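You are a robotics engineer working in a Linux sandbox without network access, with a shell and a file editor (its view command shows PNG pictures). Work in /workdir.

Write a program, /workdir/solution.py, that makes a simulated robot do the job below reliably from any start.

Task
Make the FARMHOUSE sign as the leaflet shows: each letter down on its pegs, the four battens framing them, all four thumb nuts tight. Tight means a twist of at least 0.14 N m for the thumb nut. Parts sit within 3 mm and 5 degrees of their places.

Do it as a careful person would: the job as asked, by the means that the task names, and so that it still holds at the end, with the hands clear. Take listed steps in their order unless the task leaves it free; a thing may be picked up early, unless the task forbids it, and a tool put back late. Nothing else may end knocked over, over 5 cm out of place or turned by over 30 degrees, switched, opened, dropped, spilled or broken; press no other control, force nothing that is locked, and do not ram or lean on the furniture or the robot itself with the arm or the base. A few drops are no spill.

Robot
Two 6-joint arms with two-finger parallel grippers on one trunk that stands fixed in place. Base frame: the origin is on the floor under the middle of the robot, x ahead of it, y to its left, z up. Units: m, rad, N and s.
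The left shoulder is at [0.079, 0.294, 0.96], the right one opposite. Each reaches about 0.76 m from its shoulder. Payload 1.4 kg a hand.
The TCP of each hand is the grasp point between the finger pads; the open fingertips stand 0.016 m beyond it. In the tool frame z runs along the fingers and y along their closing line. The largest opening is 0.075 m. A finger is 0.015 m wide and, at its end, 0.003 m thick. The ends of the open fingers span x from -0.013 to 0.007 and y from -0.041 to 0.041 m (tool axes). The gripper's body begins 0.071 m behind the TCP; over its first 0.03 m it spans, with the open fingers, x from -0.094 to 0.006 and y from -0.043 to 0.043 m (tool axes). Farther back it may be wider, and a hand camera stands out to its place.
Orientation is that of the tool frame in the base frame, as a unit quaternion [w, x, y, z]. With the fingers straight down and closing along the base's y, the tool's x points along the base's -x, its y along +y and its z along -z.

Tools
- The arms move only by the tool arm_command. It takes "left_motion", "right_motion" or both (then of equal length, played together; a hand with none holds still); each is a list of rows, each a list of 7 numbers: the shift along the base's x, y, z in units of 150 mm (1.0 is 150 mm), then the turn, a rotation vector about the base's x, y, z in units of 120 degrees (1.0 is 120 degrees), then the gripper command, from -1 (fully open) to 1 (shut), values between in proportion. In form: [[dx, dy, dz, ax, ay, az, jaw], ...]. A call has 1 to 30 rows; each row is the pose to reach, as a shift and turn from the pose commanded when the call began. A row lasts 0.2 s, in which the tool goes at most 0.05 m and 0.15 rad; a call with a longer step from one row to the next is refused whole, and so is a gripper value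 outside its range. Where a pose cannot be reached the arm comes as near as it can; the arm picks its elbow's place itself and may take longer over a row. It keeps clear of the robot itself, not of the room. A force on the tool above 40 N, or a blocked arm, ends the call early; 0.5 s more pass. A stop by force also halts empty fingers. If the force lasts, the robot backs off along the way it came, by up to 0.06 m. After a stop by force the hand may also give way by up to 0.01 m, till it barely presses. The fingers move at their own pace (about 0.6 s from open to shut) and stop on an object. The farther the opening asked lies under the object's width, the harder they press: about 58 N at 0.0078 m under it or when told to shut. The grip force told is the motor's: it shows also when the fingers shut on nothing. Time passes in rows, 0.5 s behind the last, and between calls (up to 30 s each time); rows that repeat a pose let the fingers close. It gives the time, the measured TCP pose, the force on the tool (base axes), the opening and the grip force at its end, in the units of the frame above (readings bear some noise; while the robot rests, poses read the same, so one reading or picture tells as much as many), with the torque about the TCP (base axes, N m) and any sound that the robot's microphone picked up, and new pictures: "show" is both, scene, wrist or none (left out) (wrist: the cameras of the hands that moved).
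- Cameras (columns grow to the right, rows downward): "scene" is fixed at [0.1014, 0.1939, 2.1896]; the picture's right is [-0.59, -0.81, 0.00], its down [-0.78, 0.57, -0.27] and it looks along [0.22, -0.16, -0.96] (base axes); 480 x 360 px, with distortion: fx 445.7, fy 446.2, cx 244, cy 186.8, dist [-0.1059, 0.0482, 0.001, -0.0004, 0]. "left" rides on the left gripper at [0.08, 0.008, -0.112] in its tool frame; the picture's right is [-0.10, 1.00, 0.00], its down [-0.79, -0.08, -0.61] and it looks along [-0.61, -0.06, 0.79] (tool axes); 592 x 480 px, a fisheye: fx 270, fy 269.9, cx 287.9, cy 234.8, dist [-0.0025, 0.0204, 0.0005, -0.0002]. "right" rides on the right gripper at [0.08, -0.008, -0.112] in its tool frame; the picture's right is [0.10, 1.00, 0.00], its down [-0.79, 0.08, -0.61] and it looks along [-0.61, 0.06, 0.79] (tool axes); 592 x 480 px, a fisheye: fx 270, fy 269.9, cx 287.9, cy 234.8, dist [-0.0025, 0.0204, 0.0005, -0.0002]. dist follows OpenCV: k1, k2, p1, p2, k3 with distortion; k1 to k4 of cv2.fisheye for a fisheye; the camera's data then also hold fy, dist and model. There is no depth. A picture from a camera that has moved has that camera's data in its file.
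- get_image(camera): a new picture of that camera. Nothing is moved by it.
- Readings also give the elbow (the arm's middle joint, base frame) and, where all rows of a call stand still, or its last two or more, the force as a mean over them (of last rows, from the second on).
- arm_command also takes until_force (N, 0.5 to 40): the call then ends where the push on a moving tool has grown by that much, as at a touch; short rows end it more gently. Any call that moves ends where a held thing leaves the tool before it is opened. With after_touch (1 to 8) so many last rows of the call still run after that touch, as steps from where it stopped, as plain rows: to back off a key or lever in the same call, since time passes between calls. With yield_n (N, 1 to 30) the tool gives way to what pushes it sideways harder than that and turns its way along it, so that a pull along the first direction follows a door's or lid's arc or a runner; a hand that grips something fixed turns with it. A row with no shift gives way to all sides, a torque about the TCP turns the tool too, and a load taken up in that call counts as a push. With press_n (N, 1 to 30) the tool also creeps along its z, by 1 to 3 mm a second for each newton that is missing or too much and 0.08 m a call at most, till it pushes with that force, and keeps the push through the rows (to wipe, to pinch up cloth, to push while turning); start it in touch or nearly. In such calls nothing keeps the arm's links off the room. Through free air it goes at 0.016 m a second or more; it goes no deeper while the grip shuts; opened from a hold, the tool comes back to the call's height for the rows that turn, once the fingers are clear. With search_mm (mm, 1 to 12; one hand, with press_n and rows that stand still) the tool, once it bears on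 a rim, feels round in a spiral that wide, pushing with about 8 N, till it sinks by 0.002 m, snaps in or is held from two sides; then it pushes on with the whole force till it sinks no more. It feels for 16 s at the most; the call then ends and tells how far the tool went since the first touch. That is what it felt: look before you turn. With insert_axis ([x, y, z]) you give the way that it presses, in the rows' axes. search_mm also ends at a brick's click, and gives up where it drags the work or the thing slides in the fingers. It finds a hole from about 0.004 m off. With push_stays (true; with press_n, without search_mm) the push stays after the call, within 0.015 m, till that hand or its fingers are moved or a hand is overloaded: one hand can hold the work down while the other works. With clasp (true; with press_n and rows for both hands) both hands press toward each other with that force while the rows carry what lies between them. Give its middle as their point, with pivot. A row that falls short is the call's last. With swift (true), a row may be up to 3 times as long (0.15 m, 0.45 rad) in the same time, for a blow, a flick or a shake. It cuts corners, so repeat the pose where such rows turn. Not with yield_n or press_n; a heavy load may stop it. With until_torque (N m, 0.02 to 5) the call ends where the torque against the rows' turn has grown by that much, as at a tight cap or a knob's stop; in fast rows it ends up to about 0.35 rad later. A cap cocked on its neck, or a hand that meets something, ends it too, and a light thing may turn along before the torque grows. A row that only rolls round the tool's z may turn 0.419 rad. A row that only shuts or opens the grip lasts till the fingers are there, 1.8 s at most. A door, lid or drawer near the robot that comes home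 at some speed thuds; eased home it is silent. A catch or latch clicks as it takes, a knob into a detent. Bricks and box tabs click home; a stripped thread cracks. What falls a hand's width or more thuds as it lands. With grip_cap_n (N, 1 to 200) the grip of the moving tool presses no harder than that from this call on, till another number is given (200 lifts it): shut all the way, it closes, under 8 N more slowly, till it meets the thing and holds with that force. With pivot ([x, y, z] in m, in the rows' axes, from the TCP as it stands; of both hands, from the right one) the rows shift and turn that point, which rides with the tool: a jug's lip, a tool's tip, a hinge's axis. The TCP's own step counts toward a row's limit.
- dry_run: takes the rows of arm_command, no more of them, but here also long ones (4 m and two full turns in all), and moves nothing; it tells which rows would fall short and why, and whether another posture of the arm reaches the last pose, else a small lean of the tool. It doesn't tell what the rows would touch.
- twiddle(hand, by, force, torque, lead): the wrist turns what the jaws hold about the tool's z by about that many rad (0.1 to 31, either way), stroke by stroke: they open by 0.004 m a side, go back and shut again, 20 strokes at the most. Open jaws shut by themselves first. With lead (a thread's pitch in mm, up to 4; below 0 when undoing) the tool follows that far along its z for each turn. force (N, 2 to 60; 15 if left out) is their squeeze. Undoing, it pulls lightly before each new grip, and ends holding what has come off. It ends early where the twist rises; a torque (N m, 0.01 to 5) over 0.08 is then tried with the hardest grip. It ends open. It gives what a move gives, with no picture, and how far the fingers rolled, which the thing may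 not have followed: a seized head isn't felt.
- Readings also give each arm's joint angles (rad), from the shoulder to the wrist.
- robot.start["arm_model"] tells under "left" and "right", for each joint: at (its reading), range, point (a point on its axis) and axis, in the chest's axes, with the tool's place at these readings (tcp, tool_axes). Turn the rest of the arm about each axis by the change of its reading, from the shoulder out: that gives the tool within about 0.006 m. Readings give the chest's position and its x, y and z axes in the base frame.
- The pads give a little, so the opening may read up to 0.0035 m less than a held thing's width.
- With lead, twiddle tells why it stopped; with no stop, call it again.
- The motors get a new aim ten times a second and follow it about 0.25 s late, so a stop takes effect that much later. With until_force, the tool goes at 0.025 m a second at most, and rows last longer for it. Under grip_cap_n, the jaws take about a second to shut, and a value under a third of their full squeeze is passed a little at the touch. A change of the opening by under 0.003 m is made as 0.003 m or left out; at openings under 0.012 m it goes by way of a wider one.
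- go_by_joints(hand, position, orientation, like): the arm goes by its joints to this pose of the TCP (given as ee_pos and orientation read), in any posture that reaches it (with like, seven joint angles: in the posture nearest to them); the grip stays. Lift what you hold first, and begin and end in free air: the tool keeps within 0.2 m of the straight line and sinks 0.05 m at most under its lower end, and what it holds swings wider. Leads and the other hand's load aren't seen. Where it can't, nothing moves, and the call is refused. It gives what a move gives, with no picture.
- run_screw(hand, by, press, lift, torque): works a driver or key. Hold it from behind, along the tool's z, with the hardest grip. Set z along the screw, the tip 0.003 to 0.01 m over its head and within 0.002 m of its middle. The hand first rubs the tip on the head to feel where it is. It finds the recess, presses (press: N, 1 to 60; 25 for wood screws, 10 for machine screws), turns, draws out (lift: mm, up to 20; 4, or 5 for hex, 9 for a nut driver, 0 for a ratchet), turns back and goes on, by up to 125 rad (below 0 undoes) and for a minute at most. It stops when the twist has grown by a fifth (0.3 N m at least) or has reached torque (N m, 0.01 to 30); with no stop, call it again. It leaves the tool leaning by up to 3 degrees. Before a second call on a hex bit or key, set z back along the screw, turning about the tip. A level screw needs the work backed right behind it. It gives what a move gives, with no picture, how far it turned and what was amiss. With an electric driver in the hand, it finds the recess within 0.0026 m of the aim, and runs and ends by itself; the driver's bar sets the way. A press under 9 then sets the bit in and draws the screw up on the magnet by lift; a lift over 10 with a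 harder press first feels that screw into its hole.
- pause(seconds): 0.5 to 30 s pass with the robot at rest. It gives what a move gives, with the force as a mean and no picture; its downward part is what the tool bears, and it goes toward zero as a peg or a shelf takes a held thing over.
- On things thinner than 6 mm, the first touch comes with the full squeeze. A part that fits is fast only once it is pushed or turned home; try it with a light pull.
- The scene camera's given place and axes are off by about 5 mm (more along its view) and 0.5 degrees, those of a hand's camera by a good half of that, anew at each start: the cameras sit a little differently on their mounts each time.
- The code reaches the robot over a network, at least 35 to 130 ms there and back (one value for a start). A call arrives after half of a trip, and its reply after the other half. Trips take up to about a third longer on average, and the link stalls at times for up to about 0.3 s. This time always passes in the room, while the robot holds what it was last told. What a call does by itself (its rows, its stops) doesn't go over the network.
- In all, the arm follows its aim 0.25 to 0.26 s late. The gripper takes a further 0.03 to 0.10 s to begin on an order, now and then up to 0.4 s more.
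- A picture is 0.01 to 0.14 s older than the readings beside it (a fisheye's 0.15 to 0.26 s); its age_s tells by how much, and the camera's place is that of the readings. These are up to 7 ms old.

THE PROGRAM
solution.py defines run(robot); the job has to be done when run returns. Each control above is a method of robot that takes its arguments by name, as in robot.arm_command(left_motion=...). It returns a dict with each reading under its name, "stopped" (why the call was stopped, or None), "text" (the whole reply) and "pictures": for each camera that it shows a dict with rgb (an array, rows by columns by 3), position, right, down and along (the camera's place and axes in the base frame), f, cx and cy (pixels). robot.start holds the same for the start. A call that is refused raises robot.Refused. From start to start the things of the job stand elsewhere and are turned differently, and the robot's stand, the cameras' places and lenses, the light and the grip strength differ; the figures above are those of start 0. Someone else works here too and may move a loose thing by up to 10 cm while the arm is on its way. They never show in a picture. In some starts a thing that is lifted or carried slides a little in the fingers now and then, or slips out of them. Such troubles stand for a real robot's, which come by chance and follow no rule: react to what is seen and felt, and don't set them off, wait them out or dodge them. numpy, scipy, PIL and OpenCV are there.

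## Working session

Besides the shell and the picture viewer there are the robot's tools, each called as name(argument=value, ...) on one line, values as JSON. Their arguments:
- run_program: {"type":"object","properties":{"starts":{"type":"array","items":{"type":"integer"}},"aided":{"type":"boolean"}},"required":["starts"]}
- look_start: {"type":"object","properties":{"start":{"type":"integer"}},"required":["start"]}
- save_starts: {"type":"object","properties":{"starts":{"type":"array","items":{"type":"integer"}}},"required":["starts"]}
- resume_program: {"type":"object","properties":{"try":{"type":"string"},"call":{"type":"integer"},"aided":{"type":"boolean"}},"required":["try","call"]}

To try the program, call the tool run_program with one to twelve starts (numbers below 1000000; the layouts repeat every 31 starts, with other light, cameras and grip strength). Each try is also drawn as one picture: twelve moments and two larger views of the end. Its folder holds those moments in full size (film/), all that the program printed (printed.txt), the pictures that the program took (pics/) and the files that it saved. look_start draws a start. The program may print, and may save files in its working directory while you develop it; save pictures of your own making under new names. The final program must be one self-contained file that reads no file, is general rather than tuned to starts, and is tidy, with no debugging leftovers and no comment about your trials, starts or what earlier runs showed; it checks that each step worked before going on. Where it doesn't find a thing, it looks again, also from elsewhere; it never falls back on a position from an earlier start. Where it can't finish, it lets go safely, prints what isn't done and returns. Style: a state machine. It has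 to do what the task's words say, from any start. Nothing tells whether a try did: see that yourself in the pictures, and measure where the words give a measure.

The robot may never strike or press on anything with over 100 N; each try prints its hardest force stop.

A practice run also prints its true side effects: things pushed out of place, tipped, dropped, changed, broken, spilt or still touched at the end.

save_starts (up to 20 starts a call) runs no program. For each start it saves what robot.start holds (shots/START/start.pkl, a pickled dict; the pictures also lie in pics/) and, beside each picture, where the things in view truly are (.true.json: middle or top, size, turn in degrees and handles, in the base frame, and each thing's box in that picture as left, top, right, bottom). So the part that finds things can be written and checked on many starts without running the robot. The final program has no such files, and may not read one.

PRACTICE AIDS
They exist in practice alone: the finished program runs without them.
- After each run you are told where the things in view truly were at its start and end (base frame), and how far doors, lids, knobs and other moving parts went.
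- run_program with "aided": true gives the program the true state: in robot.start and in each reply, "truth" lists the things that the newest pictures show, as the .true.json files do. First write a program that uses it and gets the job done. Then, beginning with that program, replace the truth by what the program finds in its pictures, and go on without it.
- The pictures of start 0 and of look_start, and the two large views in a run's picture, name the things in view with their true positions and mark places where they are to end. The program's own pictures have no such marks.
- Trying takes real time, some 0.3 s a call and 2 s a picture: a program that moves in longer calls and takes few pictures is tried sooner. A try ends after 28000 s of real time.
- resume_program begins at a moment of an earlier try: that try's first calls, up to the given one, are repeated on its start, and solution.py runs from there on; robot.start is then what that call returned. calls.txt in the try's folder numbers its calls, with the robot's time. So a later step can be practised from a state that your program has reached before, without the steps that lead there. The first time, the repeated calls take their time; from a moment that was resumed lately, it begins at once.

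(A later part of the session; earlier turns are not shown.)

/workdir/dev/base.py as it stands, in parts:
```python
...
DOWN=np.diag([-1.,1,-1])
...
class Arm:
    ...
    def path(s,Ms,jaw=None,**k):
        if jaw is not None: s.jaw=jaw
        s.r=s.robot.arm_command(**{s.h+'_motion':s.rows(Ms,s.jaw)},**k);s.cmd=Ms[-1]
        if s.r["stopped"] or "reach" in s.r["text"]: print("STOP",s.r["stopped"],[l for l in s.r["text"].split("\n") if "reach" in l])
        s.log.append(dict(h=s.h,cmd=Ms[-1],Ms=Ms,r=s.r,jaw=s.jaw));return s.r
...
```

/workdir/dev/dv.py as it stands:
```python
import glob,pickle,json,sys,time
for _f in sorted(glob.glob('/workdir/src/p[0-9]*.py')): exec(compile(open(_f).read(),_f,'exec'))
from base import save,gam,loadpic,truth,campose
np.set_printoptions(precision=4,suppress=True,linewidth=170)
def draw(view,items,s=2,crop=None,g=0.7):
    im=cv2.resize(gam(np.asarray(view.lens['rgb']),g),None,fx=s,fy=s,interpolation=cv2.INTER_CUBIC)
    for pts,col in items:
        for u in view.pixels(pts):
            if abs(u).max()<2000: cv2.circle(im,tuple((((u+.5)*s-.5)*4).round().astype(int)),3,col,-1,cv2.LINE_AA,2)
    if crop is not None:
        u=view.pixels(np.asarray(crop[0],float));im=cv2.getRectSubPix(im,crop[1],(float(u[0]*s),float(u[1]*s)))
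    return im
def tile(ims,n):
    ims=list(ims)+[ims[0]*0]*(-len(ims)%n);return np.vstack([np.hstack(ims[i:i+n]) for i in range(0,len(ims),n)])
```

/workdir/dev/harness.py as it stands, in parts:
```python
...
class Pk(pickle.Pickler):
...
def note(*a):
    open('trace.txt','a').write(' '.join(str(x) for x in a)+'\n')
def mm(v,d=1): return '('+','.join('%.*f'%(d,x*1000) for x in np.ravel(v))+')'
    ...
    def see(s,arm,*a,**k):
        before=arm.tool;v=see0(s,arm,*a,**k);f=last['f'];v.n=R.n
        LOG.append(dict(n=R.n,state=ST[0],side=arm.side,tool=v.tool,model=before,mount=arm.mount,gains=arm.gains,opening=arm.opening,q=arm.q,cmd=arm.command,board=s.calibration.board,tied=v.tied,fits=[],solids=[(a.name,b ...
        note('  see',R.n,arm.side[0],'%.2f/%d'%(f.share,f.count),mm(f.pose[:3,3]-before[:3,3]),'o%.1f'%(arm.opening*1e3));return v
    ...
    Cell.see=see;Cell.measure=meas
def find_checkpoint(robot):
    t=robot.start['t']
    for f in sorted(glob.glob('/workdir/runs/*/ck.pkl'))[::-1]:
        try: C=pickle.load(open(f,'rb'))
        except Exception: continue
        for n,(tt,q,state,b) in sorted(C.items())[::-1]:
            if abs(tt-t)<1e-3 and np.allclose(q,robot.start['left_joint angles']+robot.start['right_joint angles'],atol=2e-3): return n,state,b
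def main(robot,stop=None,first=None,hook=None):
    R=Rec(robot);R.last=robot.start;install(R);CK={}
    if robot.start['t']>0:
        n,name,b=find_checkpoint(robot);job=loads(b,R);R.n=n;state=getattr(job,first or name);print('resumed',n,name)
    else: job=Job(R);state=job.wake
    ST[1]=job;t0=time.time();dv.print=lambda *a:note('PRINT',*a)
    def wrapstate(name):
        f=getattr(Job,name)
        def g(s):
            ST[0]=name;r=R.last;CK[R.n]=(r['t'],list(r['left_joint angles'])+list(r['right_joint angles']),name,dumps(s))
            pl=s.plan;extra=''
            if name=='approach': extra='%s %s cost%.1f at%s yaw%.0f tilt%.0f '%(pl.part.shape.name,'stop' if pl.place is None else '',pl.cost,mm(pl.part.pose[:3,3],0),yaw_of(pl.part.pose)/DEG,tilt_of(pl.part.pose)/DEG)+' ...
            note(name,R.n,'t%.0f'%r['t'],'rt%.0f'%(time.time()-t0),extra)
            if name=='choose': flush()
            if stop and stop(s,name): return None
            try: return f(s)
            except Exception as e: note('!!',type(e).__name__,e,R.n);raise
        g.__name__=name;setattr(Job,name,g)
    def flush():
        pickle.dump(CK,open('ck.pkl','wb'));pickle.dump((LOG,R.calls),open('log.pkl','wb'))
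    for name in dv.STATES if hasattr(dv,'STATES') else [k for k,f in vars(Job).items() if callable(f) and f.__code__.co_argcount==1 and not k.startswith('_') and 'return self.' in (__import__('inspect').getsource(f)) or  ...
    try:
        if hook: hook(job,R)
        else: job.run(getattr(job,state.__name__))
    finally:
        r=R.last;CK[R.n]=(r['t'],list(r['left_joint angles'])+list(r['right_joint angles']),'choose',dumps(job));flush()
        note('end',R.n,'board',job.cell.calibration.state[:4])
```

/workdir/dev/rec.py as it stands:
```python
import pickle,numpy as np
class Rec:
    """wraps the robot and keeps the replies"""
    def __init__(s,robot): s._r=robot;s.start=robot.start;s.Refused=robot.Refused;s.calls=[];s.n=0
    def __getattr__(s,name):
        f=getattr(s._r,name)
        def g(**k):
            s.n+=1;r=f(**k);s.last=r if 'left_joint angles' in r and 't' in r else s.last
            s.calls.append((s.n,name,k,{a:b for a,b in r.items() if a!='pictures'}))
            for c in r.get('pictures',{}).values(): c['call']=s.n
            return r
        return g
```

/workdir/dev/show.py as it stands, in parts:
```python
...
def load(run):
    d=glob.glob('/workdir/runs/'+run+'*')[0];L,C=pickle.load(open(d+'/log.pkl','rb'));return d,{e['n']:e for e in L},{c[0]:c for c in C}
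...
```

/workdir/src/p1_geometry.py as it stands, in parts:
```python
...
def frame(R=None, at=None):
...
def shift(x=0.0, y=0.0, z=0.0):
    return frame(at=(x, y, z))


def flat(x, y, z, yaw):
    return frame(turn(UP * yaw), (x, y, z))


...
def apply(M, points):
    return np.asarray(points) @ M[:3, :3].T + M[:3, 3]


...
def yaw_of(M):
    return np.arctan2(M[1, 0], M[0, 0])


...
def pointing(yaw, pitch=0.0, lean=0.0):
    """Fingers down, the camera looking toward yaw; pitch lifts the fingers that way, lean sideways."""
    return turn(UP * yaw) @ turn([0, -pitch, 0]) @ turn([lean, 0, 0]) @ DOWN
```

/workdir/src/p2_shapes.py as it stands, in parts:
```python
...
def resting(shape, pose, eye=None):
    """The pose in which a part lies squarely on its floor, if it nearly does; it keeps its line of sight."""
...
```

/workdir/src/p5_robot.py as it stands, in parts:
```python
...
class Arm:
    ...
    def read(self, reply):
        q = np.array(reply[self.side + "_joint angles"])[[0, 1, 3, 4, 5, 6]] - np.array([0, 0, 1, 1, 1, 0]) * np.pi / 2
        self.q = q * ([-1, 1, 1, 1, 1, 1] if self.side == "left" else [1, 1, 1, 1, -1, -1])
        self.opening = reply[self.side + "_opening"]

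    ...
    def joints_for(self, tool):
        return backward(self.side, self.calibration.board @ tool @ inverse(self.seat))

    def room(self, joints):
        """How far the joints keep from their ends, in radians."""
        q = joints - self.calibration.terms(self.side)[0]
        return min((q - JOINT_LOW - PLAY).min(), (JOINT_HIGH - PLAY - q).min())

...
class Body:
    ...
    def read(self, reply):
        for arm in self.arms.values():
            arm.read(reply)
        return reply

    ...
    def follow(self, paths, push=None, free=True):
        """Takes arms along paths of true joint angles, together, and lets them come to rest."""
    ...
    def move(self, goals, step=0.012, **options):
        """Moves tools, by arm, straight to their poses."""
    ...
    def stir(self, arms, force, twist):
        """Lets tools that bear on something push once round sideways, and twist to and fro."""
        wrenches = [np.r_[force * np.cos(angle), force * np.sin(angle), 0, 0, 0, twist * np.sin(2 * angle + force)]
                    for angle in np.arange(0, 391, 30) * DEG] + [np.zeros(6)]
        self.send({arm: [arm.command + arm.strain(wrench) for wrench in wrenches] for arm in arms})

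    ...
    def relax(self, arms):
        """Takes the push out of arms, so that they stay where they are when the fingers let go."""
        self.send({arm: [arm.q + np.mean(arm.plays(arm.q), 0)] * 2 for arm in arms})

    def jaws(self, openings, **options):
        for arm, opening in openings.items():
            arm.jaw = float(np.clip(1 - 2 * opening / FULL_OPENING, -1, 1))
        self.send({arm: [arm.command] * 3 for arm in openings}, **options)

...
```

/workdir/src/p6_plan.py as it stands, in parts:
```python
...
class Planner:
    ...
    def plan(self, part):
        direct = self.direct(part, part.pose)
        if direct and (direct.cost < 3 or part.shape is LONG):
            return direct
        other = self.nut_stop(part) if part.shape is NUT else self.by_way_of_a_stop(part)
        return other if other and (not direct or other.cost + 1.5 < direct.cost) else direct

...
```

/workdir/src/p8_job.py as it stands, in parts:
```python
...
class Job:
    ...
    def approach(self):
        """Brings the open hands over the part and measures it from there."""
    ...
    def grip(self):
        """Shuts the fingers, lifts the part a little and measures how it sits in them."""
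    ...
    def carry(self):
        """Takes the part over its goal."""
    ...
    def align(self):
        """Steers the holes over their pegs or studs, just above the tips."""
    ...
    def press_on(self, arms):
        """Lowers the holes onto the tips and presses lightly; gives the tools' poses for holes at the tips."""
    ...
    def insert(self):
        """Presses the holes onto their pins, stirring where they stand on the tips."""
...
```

```bash
cd /workdir; cat > dev/nh1.py <<'EOF'
from dv import *
from harness import note,mm,ST
def hook(job,R):
    cell,body,tb=job.cell,job.body,job.table
    nuts=[p for p in tb.parts if p.shape is NUT]
    for p in nuts: p.pose=resting(NUT,p.pose)
    def tr(arm,tag=''):
        v=cell.see(arm,learn=False);T=R.calls[-1][3].get('truth',[]);c=apply(cell.calibration.board,v.tool[:3,3])
        T=sorted([t for t in T if 'nut' in t['name']],key=lambda t:norm(np.array(t['centre'])-c))
        note('TRUTH',tag,{k:x for k,x in T[0].items() if k not in('box','name','size')} if T else None)
    def st(arm,tag):
        r=R.last;note('S',tag,'t%.1f'%r['t'],'tool',mm(arm.tool[:3,3]),'yaw%.1f'%(yaw_of(arm.tool@frame(DOWN))/DEG),'lag',np.round((arm.command-arm.q)*1e3).astype(int),'F',r[arm.side+'_force'],'M',r[arm.side+'_moment'],'o%.1f'%(arm.opening*1e3),r[arm.side+'_grasp_force'],[l for l in r['text'].split('\n') if 'ound' in l])
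    part=nuts[0];job.plan=job.planner.plan(part)
    job.approach();(arm,)=job.plan.holds;tr(arm,'before');job.grip();tr(arm,'lifted');job.carry();job.align();tr(arm,'aligned');st(arm,'aligned')
    over=job.press_on([arm]);st(arm,'pressed');note('over',mm(over[arm][:3,3]));tr(arm,'pressed')
    body.stir([arm],1.5,0);st(arm,'stirred');tr(arm,'stirred')
    place=job.plan.place;grasp=job.grasps[arm];yaw0=yaw_of(job.plan.goal)
    def tool(yaw,z,g): M=place@flat(0,0,0,yaw)@g;return shift(z=z-M[2,3])@M
    ys=np.arange(-60,241,5)*DEG;ok=[y for y in ys if arm.room(arm.joints_for(tool(y,.04,grasp)))>.06];lo,hi=ok[0],ok[-1];note('range',lo/DEG,hi/DEG)
    def sweep(a,b,z,g,push=None):
        body.follow({arm:[arm.joints_for(tool(y,z,g)) for y in np.linspace(a,b,int(abs(b-a)/.12)+2)[1:]]},push=push,free=False)
    y=yaw0
    for y2 in np.linspace(yaw0,lo,5)[1:]:
        sweep(y,y2,arm.tool[2,3]-2*MM,grasp,-2*UP);y=y2;st(arm,'fwd');tr(arm,'fwd')
    z=arm.tool[2,3]
    body.move({arm:shift(z=7*MM)@arm.tool},.003,free=False);st(arm,'pull');tr(arm,'pull')
    body.move({arm:shift(z=z-arm.tool[2,3])@arm.tool},.003,free=False);st(arm,'back')
    g=frame(pointing(0,SCREWING_PITCH))@frame(at=-PAD);zt=LONG.height+7*MM+16*MM
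    for k in range(30):
        body.relax([arm]);body.jaws({arm:.037});st(arm,'open')
        sweep(lo,hi,zt,g);st(arm,'returned');tr(arm,'returned')
        body.jaws({arm:0},grip_cap_n=15);st(arm,'shut')
        sweep(hi,lo,zt,g);st(arm,'stroke%d'%k)
        if abs(arm.command[5]-arm.q[5])>.035 or k>1 and R.last['t']-R.start['t']>600: break
        if k==2: tr(arm,'stroke')
    tr(arm,'last');body.relax([arm]);body.jaws({arm:.037});tr(arm,'open')
    body.move({arm:shift(z=.04)@arm.tool});tr(arm,'end')
EOF
cat > solution.py <<'EOF'
import sys; sys.path.insert(0,'/workdir/dev')
import harness,nh1
def run(robot):
    harness.main(robot,hook=nh1.hook)
EOF
ls runs | tail; grep -n "^566\|^ *566" runs/019_start0/calls.txt | cut -c1-200
```

```text
019_start3
019_start5
019_start8
020_start0
020_start17
020_start5
021_start0
021_start17
021_start3
021_start5
566:566 740.3 s get_image
```

resume_program(try="019_start0", call=566, aided=true)

```text
start 0: the program crashed; ended at 740 s after 0 calls; force stops 0; side effects: none; picture: runs/022_start0/film.png
truly, at the start (base frame, m): short batten middle [0.357, 0.276, 0.747], turned -176.0 degrees; tin f letter middle [0.359, 0.346, 0.747], turned -106.0 degrees; tin a letter middle [0.292, 0.166, 0.746], turned -94.0 degrees; long batten middle [0.574, -0.093, 0.747], turned -90.0 degrees; tin r letter middle [0.481, 0.33, 0.746], turned 19.0 degrees; tin h letter middle [0.258, -0.02, 0.746], turned -164.0 degrees; short batten middle [0.572, -0.472, 0.747], turned -47.0 degrees; tin o letter middle [0.302, -0.501, 0.746], turned -9.0 degrees; tin u letter middle [0.292, -0.415, 0.746], turned -93.0 degrees; long batten middle [0.524, -0.073, 0.747], turned -90.0 degrees; tin s letter middle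 [0.27, -0.183, 0.746], turned -122.0 degrees; tin e letter middle [0.274, -0.272, 0.746], turned 67.0 degrees; tin m letter middle [0.299, 0.089, 0.746], turned -152.0 degrees; thumb nut middle [0.585, 0.27, 0.747], turned 115.0 degrees; thumb nut middle [0.623, -0.237, 0.739], turned 11.0 degrees; thumb nut middle [0.596, 0.365, 0.739], turned -70.0 degrees
truly, at the end (base frame, m): short batten middle [0.418, 0.207, 0.757], turned -180.0 degrees; tin f letter middle [0.417, 0.158, 0.756], turned -90.0 degrees; tin a letter middle [0.418, 0.097, 0.756], turned -91.0 degrees; long batten middle [0.574, -0.093, 0.747], turned -90.0 degrees; tin r letter middle [0.417, 0.037, 0.756], turned -90.0 degrees; tin h letter middle [0.418, -0.083, 0.756], turned 90.0 degrees; short batten middle [0.419, -0.373, 0.757], turned 0.0 degrees; tin o letter middle [0.418, -0.143, 0.756], turned 90.0 degrees; tin u letter middle [0.418, -0.203, 0.756], turned -89.0 degrees; long batten middle [0.36, -0.083, 0.757], turned -90.0 degrees; tin s letter middle [0.418, -0.263, 0.756], turned 90.0 degrees; tin e letter middle [0.418, -0.323, 0.756], turned -90.0 degrees; tin m letter middle [0.418, -0.023, 0.756], turned -90.0 degrees; thumb nut middle [0.585, 0.27, 0.747], turned 115.0 degrees; thumb nut middle [0.623, -0.237, 0.739], turned 11.0 degrees; thumb nut middle [0.596, 0.365, 0.739], turned -70.0 degrees
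Traceback (most recent call last):
  File "solution.py", line 4, in run
    harness.main(robot,hook=nh1.hook)
    ~~~~~~~~~~~~^^^^^^^^^^^^^^^^^^^^^
  File "/workdir/dev/harness.py", line 60, in main
    n,name,b=find_checkpoint(robot);job=loads(b,R);R.n=n;state=getattr(job,first or name);print('resumed',n,name)
    ^^^^^^^^
TypeError: cannot unpack non-iterable NoneType object
```

```bash
cd /workdir; python3 - <<'EOF'
s=open('dev/harness.py').read()
a=s.index('def find_checkpoint');b=s.index('def main')
s=s[:a]+'''def find_checkpoint(robot,at):
    C=pickle.load(open('/workdir/runs/%s/ck.pkl'%at[0],'rb'));return at[1],C[at[1]][2],C[at[1]][3]
'''+s[b:]
s=s.replace('def main(robot,stop=None,first=None,hook=None):','def main(robot,stop=None,first=None,hook=None,at=None):').replace('find_checkpoint(robot);job','find_checkpoint(robot,at);job')
s=s.replace("R.n=n;state=","R.last=r0=R.pause(seconds=.5);R.n=n+1;state=")
open('dev/harness.py','w').write(s)
EOF
cat > solution.py <<'EOF'
import sys; sys.path.insert(0,'/workdir/dev')
import harness,nh1
def run(robot):
    harness.main(robot,hook=nh1.hook,at=('019_start0',566))
EOF
```

```text
(no output)
```

resume_program(try="019_start0", call=566, aided=true)

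```text
start 0: the program ran to its end; ended at 1350 s after 242 calls; force stops 0; side effects: none; picture: runs/023_start0/film.png
truly, at the start (base frame, m): short batten middle [0.357, 0.276, 0.747], turned -176.0 degrees; tin f letter middle [0.359, 0.346, 0.747], turned -106.0 degrees; tin a letter middle [0.292, 0.166, 0.746], turned -94.0 degrees; long batten middle [0.574, -0.093, 0.747], turned -90.0 degrees; tin r letter middle [0.481, 0.33, 0.746], turned 19.0 degrees; tin h letter middle [0.258, -0.02, 0.746], turned -164.0 degrees; short batten middle [0.572, -0.472, 0.747], turned -47.0 degrees; tin o letter middle [0.302, -0.501, 0.746], turned -9.0 degrees; tin u letter middle [0.292, -0.415, 0.746], turned -93.0 degrees; long batten middle [0.524, -0.073, 0.747], turned -90.0 degrees; tin s letter middle [0.27, -0.183, 0.746], turned -122.0 degrees; tin e letter middle [0.274, -0.272, 0.746], turned 67.0 degrees; tin m letter middle [0.299, 0.089, 0.746], turned -152.0 degrees; thumb nut middle [0.585, 0.27, 0.747], turned 115.0 degrees; thumb nut middle [0.623, -0.237, 0.739], turned 11.0 degrees; thumb nut middle [0.596, 0.365, 0.739], turned -70.0 degrees
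truly, at the end (base frame, m): short batten middle [0.418, 0.207, 0.757], turned -180.0 degrees; tin f letter middle [0.418, 0.157, 0.756], turned -90.0 degrees; tin a letter middle [0.417, 0.097, 0.756], turned -91.0 degrees; long batten middle [0.574, -0.093, 0.747], turned -90.0 degrees; tin r letter middle [0.417, 0.037, 0.756], turned -90.0 degrees; tin h letter middle [0.417, -0.083, 0.756], turned 90.0 degrees; short batten middle [0.417, -0.373, 0.757], turned 0.0 degrees; tin o letter middle [0.416, -0.143, 0.756], turned 90.0 degrees; tin u letter middle [0.417, -0.203, 0.756], turned -90.0 degrees; long batten middle [0.36, -0.083, 0.758], turned -90.0 degrees; tin s letter middle [0.416, -0.264, 0.756], turned 90.0 degrees; tin e letter middle [0.416, -0.324, 0.756], turned -90.0 degrees; tin m letter middle [0.417, -0.024, 0.756], turned -90.0 degrees; thumb nut middle [0.585, 0.27, 0.747], turned 115.0 degrees; thumb nut middle [0.623, -0.237, 0.739], turned 11.0 degrees; thumb nut middle [0.596, 0.365, 0.739], turned -70.0 degrees
resumed 566 finish
```

```bash
cd /workdir; head -c 9000 runs/023_start0/trace.txt; echo; grep stroke runs/023_start0/trace.txt | cut -c1-170
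```

```text
approach 567 t741 rt0 thumb nut  cost2.0 at(452,51,-9) yaw0 tilt0 right w21 o37 p10 l-0
  see 571 r 0.43/13 (-1.7,-1.6,2.1) o37.6
    fit thumb nut 0.74/43 (1.0,-1.8,-0.1) tilt0.0
  see 573 r 0.74/17 (-1.1,0.0,1.4) o37.6
    fit thumb nut 0.65/35 (-0.4,0.6,0.2) tilt0.0
  see 576 r 0.00/0 (0.0,-0.0,-0.0) o37.6
TRUTH before {'centre': [0.623, -0.237, 0.739], 'yaw': 11.0, 'tilt': 0, 'foot_top_z': [0.73, 0.748]}
grip 576 t756 rt22 
  see 580 r 0.81/25 (-1.9,0.0,2.0) o20.2
TRUTH lifted {'centre': [0.623, -0.237, 0.739], 'yaw': 11.0, 'tilt': 0, 'foot_top_z': [0.73, 0.748]}
carry 580 t761 rt32 
  see 581 r 0.74/23 (-1.0,0.1,1.4) o20.2
    fit thumb nut 1.00/17 (1.1,-0.5,-0.2) tilt0.4
align 582 t765 rt40 
  see 583 r 0.85/233 (0.2,-0.5,-0.7) o20.2
    fit thumb nut 0.94/16 (-0.4,-0.3,16.9) tilt0.6
  see 585 r 0.87/238 (0.7,0.0,-0.6) o20.2
    fit thumb nut 0.88/15 (1.0,4.6,16.7) tilt0.6
  see 586 r 0.85/235 (0.6,0.2,-0.5) o20.2
TRUTH aligned {'centre': [0.623, -0.237, 0.739], 'yaw': 11.0, 'tilt': 0, 'foot_top_z': [0.73, 0.748]}
S aligned t766.3 tool (290.3,-52.6,52.9) yaw140.3 lag [  4  11   0 -18 -19 -15] F [-1.0, 0.0, 1.5] M [0.12, 0.09, 0.08] o20.2 57.7 []
S pressed t768.9 tool (290.3,-57.5,43.1) yaw139.8 lag [ 2 23 12  2  6 -1] F [-0.8, -1.0, 4.0] M [0.13, 0.07, -0.03] o20.2 57.9 []
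over (289.3,-57.1,46.2)
  see 588 r 0.80/203 (-0.4,-0.5,-0.3) o20.2
TRUTH pressed {'centre': [0.623, -0.237, 0.739], 'yaw': 11.0, 'tilt': 0, 'foot_top_z': [0.73, 0.748]}
S stirred t772.7 tool (290.9,-56.8,41.0) yaw139.9 lag [ 2 16 12  9  8 -2] F [-0.2, -0.4, 4.1] M [0.05, 0.02, 0.03] o20.2 58.0 []
  see 590 r 0.80/197 (-0.1,-0.7,-0.9) o20.2
TRUTH stirred {'centre': [0.623, -0.237, 0.739], 'yaw': 11.0, 'tilt': 0, 'foot_top_z': [0.73, 0.748]}
range -35.0 190.0
S fwd t776.1 tool (289.0,-59.5,39.7) yaw96.4 lag [ -4  24 -11 -40 -21 -19] F [-7.9, 1.4, 5.4] M [0.2, -0.11, 0.09] o20.2 58.1 []
  see 592 r 0.88/647 (0.4,1.3,0.5) o20.2
TRUTH fwd {'centre': [0.623, -0.237, 0.739], 'yaw': 11.0, 'tilt': 0, 'foot_top_z': [0.73, 0.748]}
S fwd t779.4 tool (288.1,-58.3,39.5) yaw52.7 lag [ -3  32  -5   1 -35 -20] F [-6.8, 1.7, 6.6] M [0.24, -0.43, 0.11] o20.2 58.0 []
  see 594 r 0.93/401 (0.7,0.2,1.2) o20.2
TRUTH fwd {'centre': [0.623, -0.237, 0.739], 'yaw': 11.0, 'tilt': 0, 'foot_top_z': [0.73, 0.748]}
S fwd t782.6 tool (288.1,-55.7,40.4) yaw9.0 lag [ -4 -12  20  17 -41 -21] F [4.1, -0.7, 3.2] M [0.2, -0.38, 0.1] o20.2 57.5 []
  see 596 r 0.97/260 (0.3,-1.9,0.4) o20.2
TRUTH fwd {'centre': [0.623, -0.237, 0.739], 'yaw': 11.0, 'tilt': 0, 'foot_top_z': [0.73, 0.748]}
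S fwd t785.8 tool (288.4,-56.1,40.2) yaw-34.8 lag [ -5 -10  15  32   4 -20] F [2.2, 0.3, -0.5] M [-0.23, -0.16, 0.12] o20.2 58.0 []
  see 598 r 0.90/208 (0.2,-0.1,-0.1) o20.2
TRUTH fwd {'centre': [0.623, -0.237, 0.739], 'yaw': 11.0, 'tilt': 0, 'foot_top_z': [0.73, 0.748]}
S pull t787.6 tool (288.4,-56.5,40.4) yaw-35.0 lag [ -5 -46 -24  48   4 -15] F [1.9, 0.5, -10.0] M [-0.15, -0.23, 0.14] o20.2 57.3 []
  see 600 r 0.91/211 (0.3,0.3,-0.2) o20.2
TRUTH pull {'centre': [0.623, -0.237, 0.739], 'yaw': 11.0, 'tilt': 0, 'foot_top_z': [0.73, 0.748]}
S back t789.0 tool (288.0,-56.0,40.6) yaw-35.0 lag [ -5 -46   0  48   2 -15] F [6.4, 0.1, -7.9] M [-0.22, -0.19, 0.04] o20.2 58.3 []
S open t791.5 tool (288.1,-56.1,40.1) yaw-35.0 lag [-2 -7 -2  5  2 -2] F [0.8, 0.4, -0.7] M [0.01, 0.01, 0.0] o37.2 0.0 []
S returned t800.0 tool (290.9,-58.0,40.9) yaw-170.3 lag [ -6 -26  12  23 -24  21] F [4.7, 0.3, -3.7] M [0.05, -0.13, -0.1] o37.2 0.1 []
  see 606 r 0.88/211 (0.2,0.2,-0.2) o37.2
TRUTH returned {'centre': [0.623, -0.237, 0.739], 'yaw': 11.0, 'tilt': 0, 'foot_top_z': [0.73, 0.748]}
S shut t802.6 tool (291.5,-58.5,40.6) yaw-169.8 lag [ -6 -26  10  23 -19  11] F [5.2, 0.7, 0.2] M [-0.01, 0.0, -0.06] o21.3 12.3 []
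S stroke0 t811.3 tool (287.6,-56.1,40.5) yaw-34.7 lag [ -6 -29  14  27  15 -22] F [5.6, 0.1, 0.4] M [-0.14, -0.19, 0.14] o21.3 11.8 []
S open t813.6 tool (286.9,-56.2,40.3) yaw-34.6 lag [-3 -7  0  2  2  0] F [-1.8, 0.4, 0.1] M [0.01, 0.0, 0.02] o37.2 0.1 []
S returned t822.3 tool (291.4,-58.1,39.7) yaw-170.2 lag [ -6 -29  10  28 -21  18] F [6.1, -0.1, -3.6] M [0.09, -0.16, -0.1] o37.2 0.1 []
  see 614 r 0.88/211 (-0.1,1.2,-0.0) o37.2
TRUTH returned {'centre': [0.623, -0.237, 0.739], 'yaw': 11.0, 'tilt': 0, 'foot_top_z': [0.73, 0.748]}
S shut t824.7 tool (291.6,-58.6,40.3) yaw-170.0 lag [ -6 -27  10  24 -19  14] F [4.6, 1.9, -0.3] M [-0.05, -0.09, -0.09] o21.1 9.1 []
S stroke1 t833.4 tool (288.1,-57.4,39.7) yaw-34.4 lag [ -7 -30  12  27  22 -25] F [5.0, -1.1, -0.6] M [-0.23, -0.16, 0.13] o21.1 9.2 []
S open t835.8 tool (287.3,-56.2,39.6) yaw-34.3 lag [-4 -8  2  4  2  0] F [-0.5, 0.5, -0.9] M [0.0, 0.01, -0.01] o37.1 0.1 []
S returned t844.6 tool (290.6,-58.7,40.2) yaw-170.1 lag [ -8 -26   8  26 -21  18] F [6.2, 0.3, -2.4] M [0.05, -0.14, -0.12] o37.1 0.0 []
  see 622 r 0.85/206 (0.6,1.9,0.5) o37.1
TRUTH returned {'centre': [0.623, -0.237, 0.739], 'yaw': 11.0, 'tilt': 0, 'foot_top_z': [0.73, 0.748]}
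S shut t847.0 tool (291.1,-59.2,40.2) yaw-170.0 lag [ -6 -26   8  24 -21  14] F [4.0, 1.4, 1.1] M [-0.04, -0.05, -0.11] o21.3 13.5 []
S stroke2 t855.7 tool (288.0,-57.2,40.4) yaw-34.4 lag [ -6 -29  14  24  19 -27] F [4.5, -0.4, -0.4] M [-0.17, -0.12, 0.09] o21.3 13.2 []
  see 626 r 0.91/209 (0.6,0.9,-0.4) o21.3
TRUTH stroke {'centre': [0.623, -0.237, 0.739], 'yaw': 11.0, 'tilt': 0, 'foot_top_z': [0.73, 0.748]}
S open t858.1 tool (288.7,-57.3,40.3) yaw-34.6 lag [ 0 -7  0  3  1  0] F [-0.1, 0.7, -0.7] M [-0.03, 0.02, -0.04] o37.2 0.0 []
S returned t866.6 tool (291.3,-58.5,39.7) yaw-170.1 lag [ -8 -29  10  26 -17  18] F [4.7, 0.6, -3.6] M [0.1, -0.14, -0.09] o37.2 0.1 []
  see 631 r 0.89/213 (0.0,2.3,0.3) o37.2
TRUTH returned {'centre': [0.623, -0.237, 0.739], 'yaw': 11.0, 'tilt': 0, 'foot_top_z': [0.73, 0.748]}
S shut t869.0 tool (291.8,-58.8,40.3) yaw-169.9 lag [ -6 -27  10  23 -17  12] F [5.2, 0.2, 0.2] M [0.01, -0.02, -0.08] o20.9 9.4 []
S stroke3 t877.7 tool (287.9,-57.3,39.9) yaw-34.8 lag [ -7 -29  11  27  20 -18] F [5.1, -1.0, 0.1] M [-0.14, -0.1, 0.1] o21.1 9.7 []
S open t880.2 tool (289.0,-57.2,39.7) yaw-35.1 lag [ 0 -7  0  4  2  0] F [0.6, 0.6, -0.9] M [-0.03, 0.01, 0.02] o37.1 0.1 []
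S returned t888.7 tool (291.5,-57.5,40.6) yaw-170.3 lag [ -6 -27  12  26 -21  21] F [5.5, 0.7, -3.4] M [0.06, -0.11, -0.09] o37.1 0.0 []
  see 639 r 0.88/211 (0.2,1.8,-0.5) o37.1
TRUTH returned {'centre': [0.623, -0.237, 0.739], 'yaw': 11.0, 'tilt': 0, 'foot_top_z': [0.73, 0.748]}
S shut t891.1 tool (291.8,-59.0,40.7) yaw-170.0 lag [ -6 -27  12  19 -17  14] F [3.8, 0.8, -0.6] M [-0.03, -0.06, -0.08] o21.3 12.1 []
S stroke4 t899.9 tool (287.5,-57.7,40.1) yaw-34.6 lag [ -7 -29  12  24  19 -22] F [5.0, -0.3, -0.6] M [-0.11, -0.08, 0.12] o21.3 12.7 []
S open t902.3 tool (287.1,-57.6,39.9) yaw-34.6 lag [-2 -7  0  3  1  0] F [-0.8, 0.4, -1.9] M [-0.01, -0.03, -0.03] o37.2 0.1 []
S returned t911.0 tool (291.9,-57.4,40.1) yaw-170.2 lag [ -6 -29  12  28 -19  19] F [5.3, 0.8, -3.0] M [0.07, -0.09, -0.06] o37.2 0.1 []
  see 647 r 0.88/210 (-0.2,1.7,-0.1) o37.2
TRUTH returned {'centre': [0.623, -0.237, 0.739], 'yaw': 11.0, 'tilt': 0, 'foot_top_z': [0.73, 0.748]}
S shut t913.6 tool (291.4,-59.2,39.7) yaw-170.0 lag [ -6 -29  10  23 -19  14] F [7.5, 0.2, 0.3] M [0.03, 0.05, -0.11] o21.1 10.3 []
S stroke5 t922.3 tool (288.0,-57.7,40.1) yaw-34.5 lag [ -6 -28   9  29  20 -25] F [4.1, -0.4, -0.6] M [-0.21, -0.08, 0.12] o21.1 10.4 []
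S open t924.8 tool (289.1,-57.5,39.6) yaw-34.8 lag [ 0 -8  0  5  2  0] F [0.3, 0.6, 0.2] M [-0.06, -0.01, -0.05] o37.1 0.0 []
S returned t933.3 tool (291.5,-57.4,40.4) yaw-170.2 lag [ -6 -29  14  24 -21  18] F [5.4, 0.4, -3.4] M [0.08, -0.11, -0.12] o37.1 0.0 []
  see 655 r 0.88/211 (-0.4,1.5,-0.6) o37.1
TRUTH returned {'centre': [0.623, -0.237, 0.739], 'yaw': 11.0, 'tilt': 0, 'foot_top_z': [0.73, 0.748]}
S shut t935.7 tool (291.1,-59.2,40.2) yaw-170.0 lag [ -6 -27  10  21 -21  14] F [3.0, 1.8, 0.0] M [-0.09, -0.04, -0.11] o21.3 12.8 []
S stroke6 t944.4 tool (288.1,-57.8,40.0) yaw-34.7 lag [ -7 -29  12  24  22 -20] F [4.4, -0.8, -0.4] M [-0.15, -0.12, 0.12] o21.1 11.9 []
S open t946.8 tool (288.4,-57.5,40.2) yaw-34.7 lag [-2 -7  2  1  4  0] F [-1.1, 1.0, -0.3] M [-0.04, 0.01, 0.0] o37.1 0.0 []
S returned t955.7 tool (291.5,-57.3,40.6) yaw-170.2 lag [ -6 -29  15  23 -21  19] F [5.0, 0.6, -3.6] M [0.05, -0.14, -0.12] o37.1 0.2 []
  see 663 r 0.87/209 (-0.2,1.8,-0.2) o37.1
TRUTH returned {'centre': [0.623, -0.237, 0.739], 'yaw': 11.0, 'tilt': 0, 'foot_top_z': [0.73, 0.748]}
S shut t958.3 tool (291.6,-58.1,41.0) yaw-170.0 lag [ -6 -27  14  19 -19  14] F [5.0, 0.1, -0.6] M [0.02, 0.13, -0.13] o21.1 15.7 []
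S stroke7 t967.2 tool (288.3,-58.2,40.0) yaw-34.6 lag [ -6 -27   9  27  22 -23] F [4.6, -2.2, 0.4] M [-0.19, -0.11, 0.15] o21.1 15.4 []
S open t969.6 tool (289.0,-56.8,40.6) yaw-34.8 lag [-1 -6  2  4  2  0] F [-0.2, 0.9, -1.3] M [-0.04, -0.02, -0.01] o37.1 0.1 []
S returned t978.1 tool (291.7,-59.0,40.4) yaw-170.1 lag [ -4 -29  14 
S stroke0 t811.3 tool (287.6,-56.1,40.5) yaw-34.7 lag [ -6 -29  14  27  15 -22] F [5.6, 0.1, 0.4] M [-0.14, -0.19, 0.14] o21.3 11.8 []
S stroke1 t833.4 tool (288.1,-57.4,39.7) yaw-34.4 lag [ -7 -30  12  27  22 -25] F [5.0, -1.1, -0.6] M [-0.23, -0.16, 0.13] o21.1 9.2 []
S stroke2 t855.7 tool (288.0,-57.2,40.4) yaw-34.4 lag [ -6 -29  14  24  19 -27] F [4.5, -0.4, -0.4] M [-0.17, -0.12, 0.09] o21.3 13.2 []
TRUTH stroke {'centre': [0.623, -0.237, 0.739], 'yaw': 11.0, 'tilt': 0, 'foot_top_z': [0.73, 0.748]}
S stroke3 t877.7 tool (287.9,-57.3,39.9) yaw-34.8 lag [ -7 -29  11  27  20 -18] F [5.1, -1.0, 0.1] M [-0.14, -0.1, 0.1] o21.1 9.7 []
S stroke4 t899.9 tool (287.5,-57.7,40.1) yaw-34.6 lag [ -7 -29  12  24  19 -22] F [5.0, -0.3, -0.6] M [-0.11, -0.08, 0.12] o21.3 12.7 []
S stroke5 t922.3 tool (288.0,-57.7,40.1) yaw-34.5 lag [ -6 -28   9  29  20 -25] F [4.1, -0.4, -0.6] M [-0.21, -0.08, 0.12] o21.1 10.4 []
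S stroke6 t944.4 tool (288.1,-57.8,40.0) yaw-34.7 lag [ -7 -29  12  24  22 -20] F [4.4, -0.8, -0.4] M [-0.15, -0.12, 0.12] o21.1 11.9 []
S stroke7 t967.2 tool (288.3,-58.2,40.0) yaw-34.6 lag [ -6 -27   9  27  22 -23] F [4.6, -2.2, 0.4] M [-0.19, -0.11, 0.15] o21.1 15.4 []
S stroke8 t989.4 tool (287.4,-57.2,40.5) yaw-33.8 lag [ -9 -30  16  22  22 -34] F [5.5, -0.8, 0.0] M [-0.15, -0.1, 0.24] o20.9 10.3 []
S stroke9 t1011.7 tool (287.7,-56.7,40.8) yaw-34.4 lag [ -6 -29  16  22  17 -27] F [5.0, -1.0, 0.2] M [-0.14, -0.15, 0.16] o20.9 10.3 []
S stroke10 t1033.9 tool (287.2,-57.2,40.4) yaw-34.6 lag [ -9 -29  14  22  20 -20] F [4.6, 0.3, -0.2] M [-0.13, -0.1, 0.14] o20.9 10.8 []
S stroke11 t1056.1 tool (287.5,-56.6,41.2) yaw-34.7 lag [ -9 -26  12  25  20 -18] F [4.9, -1.2, -0.1] M [-0.16, -0.13, 0.16] o20.9 11.8 []
S stroke12 t1078.2 tool (287.4,-56.7,41.1) yaw-34.8 lag [ -9 -25   7  31  20 -18] F [5.0, -0.7, -0.2] M [-0.13, -0.09, 0.11] o20.9 11.1 []
S stroke13 t1100.4 tool (287.1,-56.7,40.5) yaw-34.6 lag [ -7 -29  14  24  15 -22] F [6.1, -0.8, -0.5] M [-0.16, -0.11, 0.1] o21.1 12.3 []
S stroke14 t1122.8 tool (287.5,-56.6,40.7) yaw-34.6 lag [ -7 -27  12  27  17 -23] F [5.2, -0.9, -0.5] M [-0.14, -0.09, 0.14] o21.1 11.9 []
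S stroke15 t1144.9 tool (287.4,-57.0,40.7) yaw-34.6 lag [ -7 -27  12  25  17 -22] F [5.3, 0.1, -0.4] M [-0.13, -0.12, 0.13] o21.1 11.8 []
S stroke16 t1167.3 tool (287.8,-56.8,41.3) yaw-34.6 lag [ -7 -23   9  29  19 -22] F [5.4, -0.8, -0.2] M [-0.12, -0.09, 0.1] o21.1 11.6 []
S stroke17 t1189.6 tool (287.4,-57.0,41.3) yaw-34.5 lag [ -7 -25  12  24  17 -23] F [6.5, -1.1, -0.4] M [-0.12, -0.09, 0.14] o21.1 15.6 []
S stroke18 t1211.6 tool (287.7,-57.1,41.2) yaw-34.5 lag [ -7 -26  12  24  19 -23] F [5.2, -0.5, 0.8] M [-0.14, -0.1, 0.13] o21.3 12.5 []
S stroke19 t1234.0 tool (287.7,-57.0,41.2) yaw-34.6 lag [ -7 -25  12  24  19 -22] F [5.9, 0.1, 0.7] M [-0.1, -0.05, 0.11] o21.3 12.4 []
S stroke20 t1256.1 tool (287.6,-57.1,41.6) yaw-34.6 lag [ -9 -25  14  20  22 -20] F [5.7, -1.6, 0.3] M [-0.14, -0.05, 0.12] o21.3 12.0 []
S stroke21 t1278.1 tool (286.8,-56.6,41.9) yaw-34.5 lag [-11 -23  11  24  20 -20] F [5.5, -0.3, -0.2] M [-0.15, -0.1, 0.1] o21.3 11.5 []
S stroke22 t1300.3 tool (288.4,-57.8,41.6) yaw-34.6 lag [ -6 -24  11  22  22 -22] F [4.8, -0.9, -0.1] M [-0.17, -0.09, 0.19] o21.3 12.0 []
S stroke23 t1322.7 tool (286.7,-56.5,41.8) yaw-34.3 lag [-11 -23  12  24  20 -23] F [6.8, -0.9, 0.6] M [-0.13, -0.09, 0.17] o21.3 11.9 []
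S stroke24 t1345.5 tool (287.5,-57.0,42.2) yaw-34.2 lag [ -9 -23  14  20  22 -27] F [4.8, -0.6, 0.3] M [-0.12, -0.12, 0.19] o21.1 17.3 []
```

```bash
cd /workdir; tail -8 runs/023_start0/trace.txt | cut -c1-200; ls -la --time-style=full-iso runs/023_start0 runs/023_start0/pics | sed -n '1,22p;$p' | cut -c30-; cd dev; grep "^  see" ../runs/023_start0/trace.txt | awk '{printf "%s ",$2}'; python3 show.py s=4 size=\(400,400\) cols=5 at=\(0,0,0.01\) g=.55 023_start0 571 573 576 581 583 586 588 590 598 606 622 647 671 719 807
```

```text
S stroke24 t1345.5 tool (287.5,-57.0,42.2) yaw-34.2 lag [ -9 -23  14  20  22 -27] F [4.8, -0.6, 0.3] M [-0.12, -0.12, 0.19] o21.1 17.3 []
  see 803 r 0.91/210 (-0.1,1.4,-0.5) o21.1
TRUTH last {'centre': [0.623, -0.237, 0.739], 'yaw': 11.0, 'tilt': 0, 'foot_top_z': [0.73, 0.748]}
  see 806 r 0.92/214 (0.0,1.1,0.1) o37.1
TRUTH open {'centre': [0.623, -0.237, 0.739], 'yaw': 11.0, 'tilt': 0, 'foot_top_z': [0.73, 0.748]}
  see 808 r 0.95/224 (0.2,0.6,-0.2) o37.1
TRUTH end {'centre': [0.623, -0.237, 0.739], 'yaw': 11.0, 'tilt': 0, 'foot_top_z': [0.73, 0.748]}
end 808 board [ 0.4215 -0.0895  0.7458 -1.5852]


4096 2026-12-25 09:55:00.667253534 +0000 .
4096 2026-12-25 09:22:02.079181219 +0000 ..
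8636 1970-01-01 00:00:00.000000000 +0000 calls.txt
0784 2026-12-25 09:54:09.524118761 +0000 ck.pkl
4096 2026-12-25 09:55:00.643253533 +0000 film
2149 1970-01-01 00:00:00.000000000 +0000 film.png
4434 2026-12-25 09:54:09.527251665 +0000 log.pkl
4096 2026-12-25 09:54:09.471250134 +0000 pics
  19 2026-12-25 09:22:07.143822194 +0000 printed.txt
 141 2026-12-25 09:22:02.085851585 +0000 solution.py
0849 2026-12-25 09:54:09.527251665 +0000 trace.txt



96 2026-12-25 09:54:09.471250134 +0000 .
96 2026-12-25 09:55:00.667253534 +0000 ..
76 1970-01-01 00:00:00.000000000 +0000 619_right.json
11 1970-01-01 00:00:00.000000000 +0000 619_right.png
76 1970-01-01 00:00:00.000000000 +0000 624_right.json
14 1970-01-01 00:00:00.000000000 +0000 624_right.png
67 1970-01-01 00:00:00.000000000 +0000 872_right.png
571 573 576 580 581 583 585 586 588 590 592 594 596 598 600 606 614 622 626 631 639 647 655 663 671 679 687 695 703 711 719 727 735 743 751 759 767 775 783 791 799 803 806 808 Traceback (most recent call last):
  File "/workdir/dev/show.py", line 22, in <module>
    else: ims.append(overlay(run,int(a),s,size,at,dots,g))
                     ~~~~~~~^^^^^^^^^^^^^^^^^^^^^^^^^^^^^
  File "/workdir/dev/show.py", line 12, in overlay
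    v,e=view(run,n);it=[]
        ~~~~^^^^^^^
  File "/workdir/dev/show.py", line 9, in view
    d,L,F=cache[run];e=L[n];c=loadpic(F[n]);v=View(c,e['tool'],e['mount'],e['opening'],np.ones(3) if e['gains'] is None else e['gains']);return v,e
                       ~^^^
KeyError: 807
```

```bash
cd /workdir/dev; ls ../runs/023_start0/pics | head -8; ls ../runs/023_start0/pics | wc -l; python3 show.py s=4 size=\(400,400\) cols=5 at=\(0,0,0.01\) g=.55 023_start0 571 573 576 581 583 586 588 590 598 606 622 647 671 719 808; cat ../runs/023_start0/pics/624_right.json
```

```text
619_right.json
619_right.png
624_right.json
624_right.png
626_right.json
626_right.png
629_right.json
629_right.png
90
{"position": [0.4205, -0.6254, 0.8785], "right": [-0.8975, 0.4411, -0.0001], "down": [0.3073, 0.6254, 0.7172], "along": [0.3164, 0.6437, -0.6968], "f": 270.0, "cx": 287.9, "cy": 234.8, "fy": 269.9, "dist": [-0.0025, 0.0204, 0.0005, -0.0002], "model": "fisheye", "age_s": 0.21}
```

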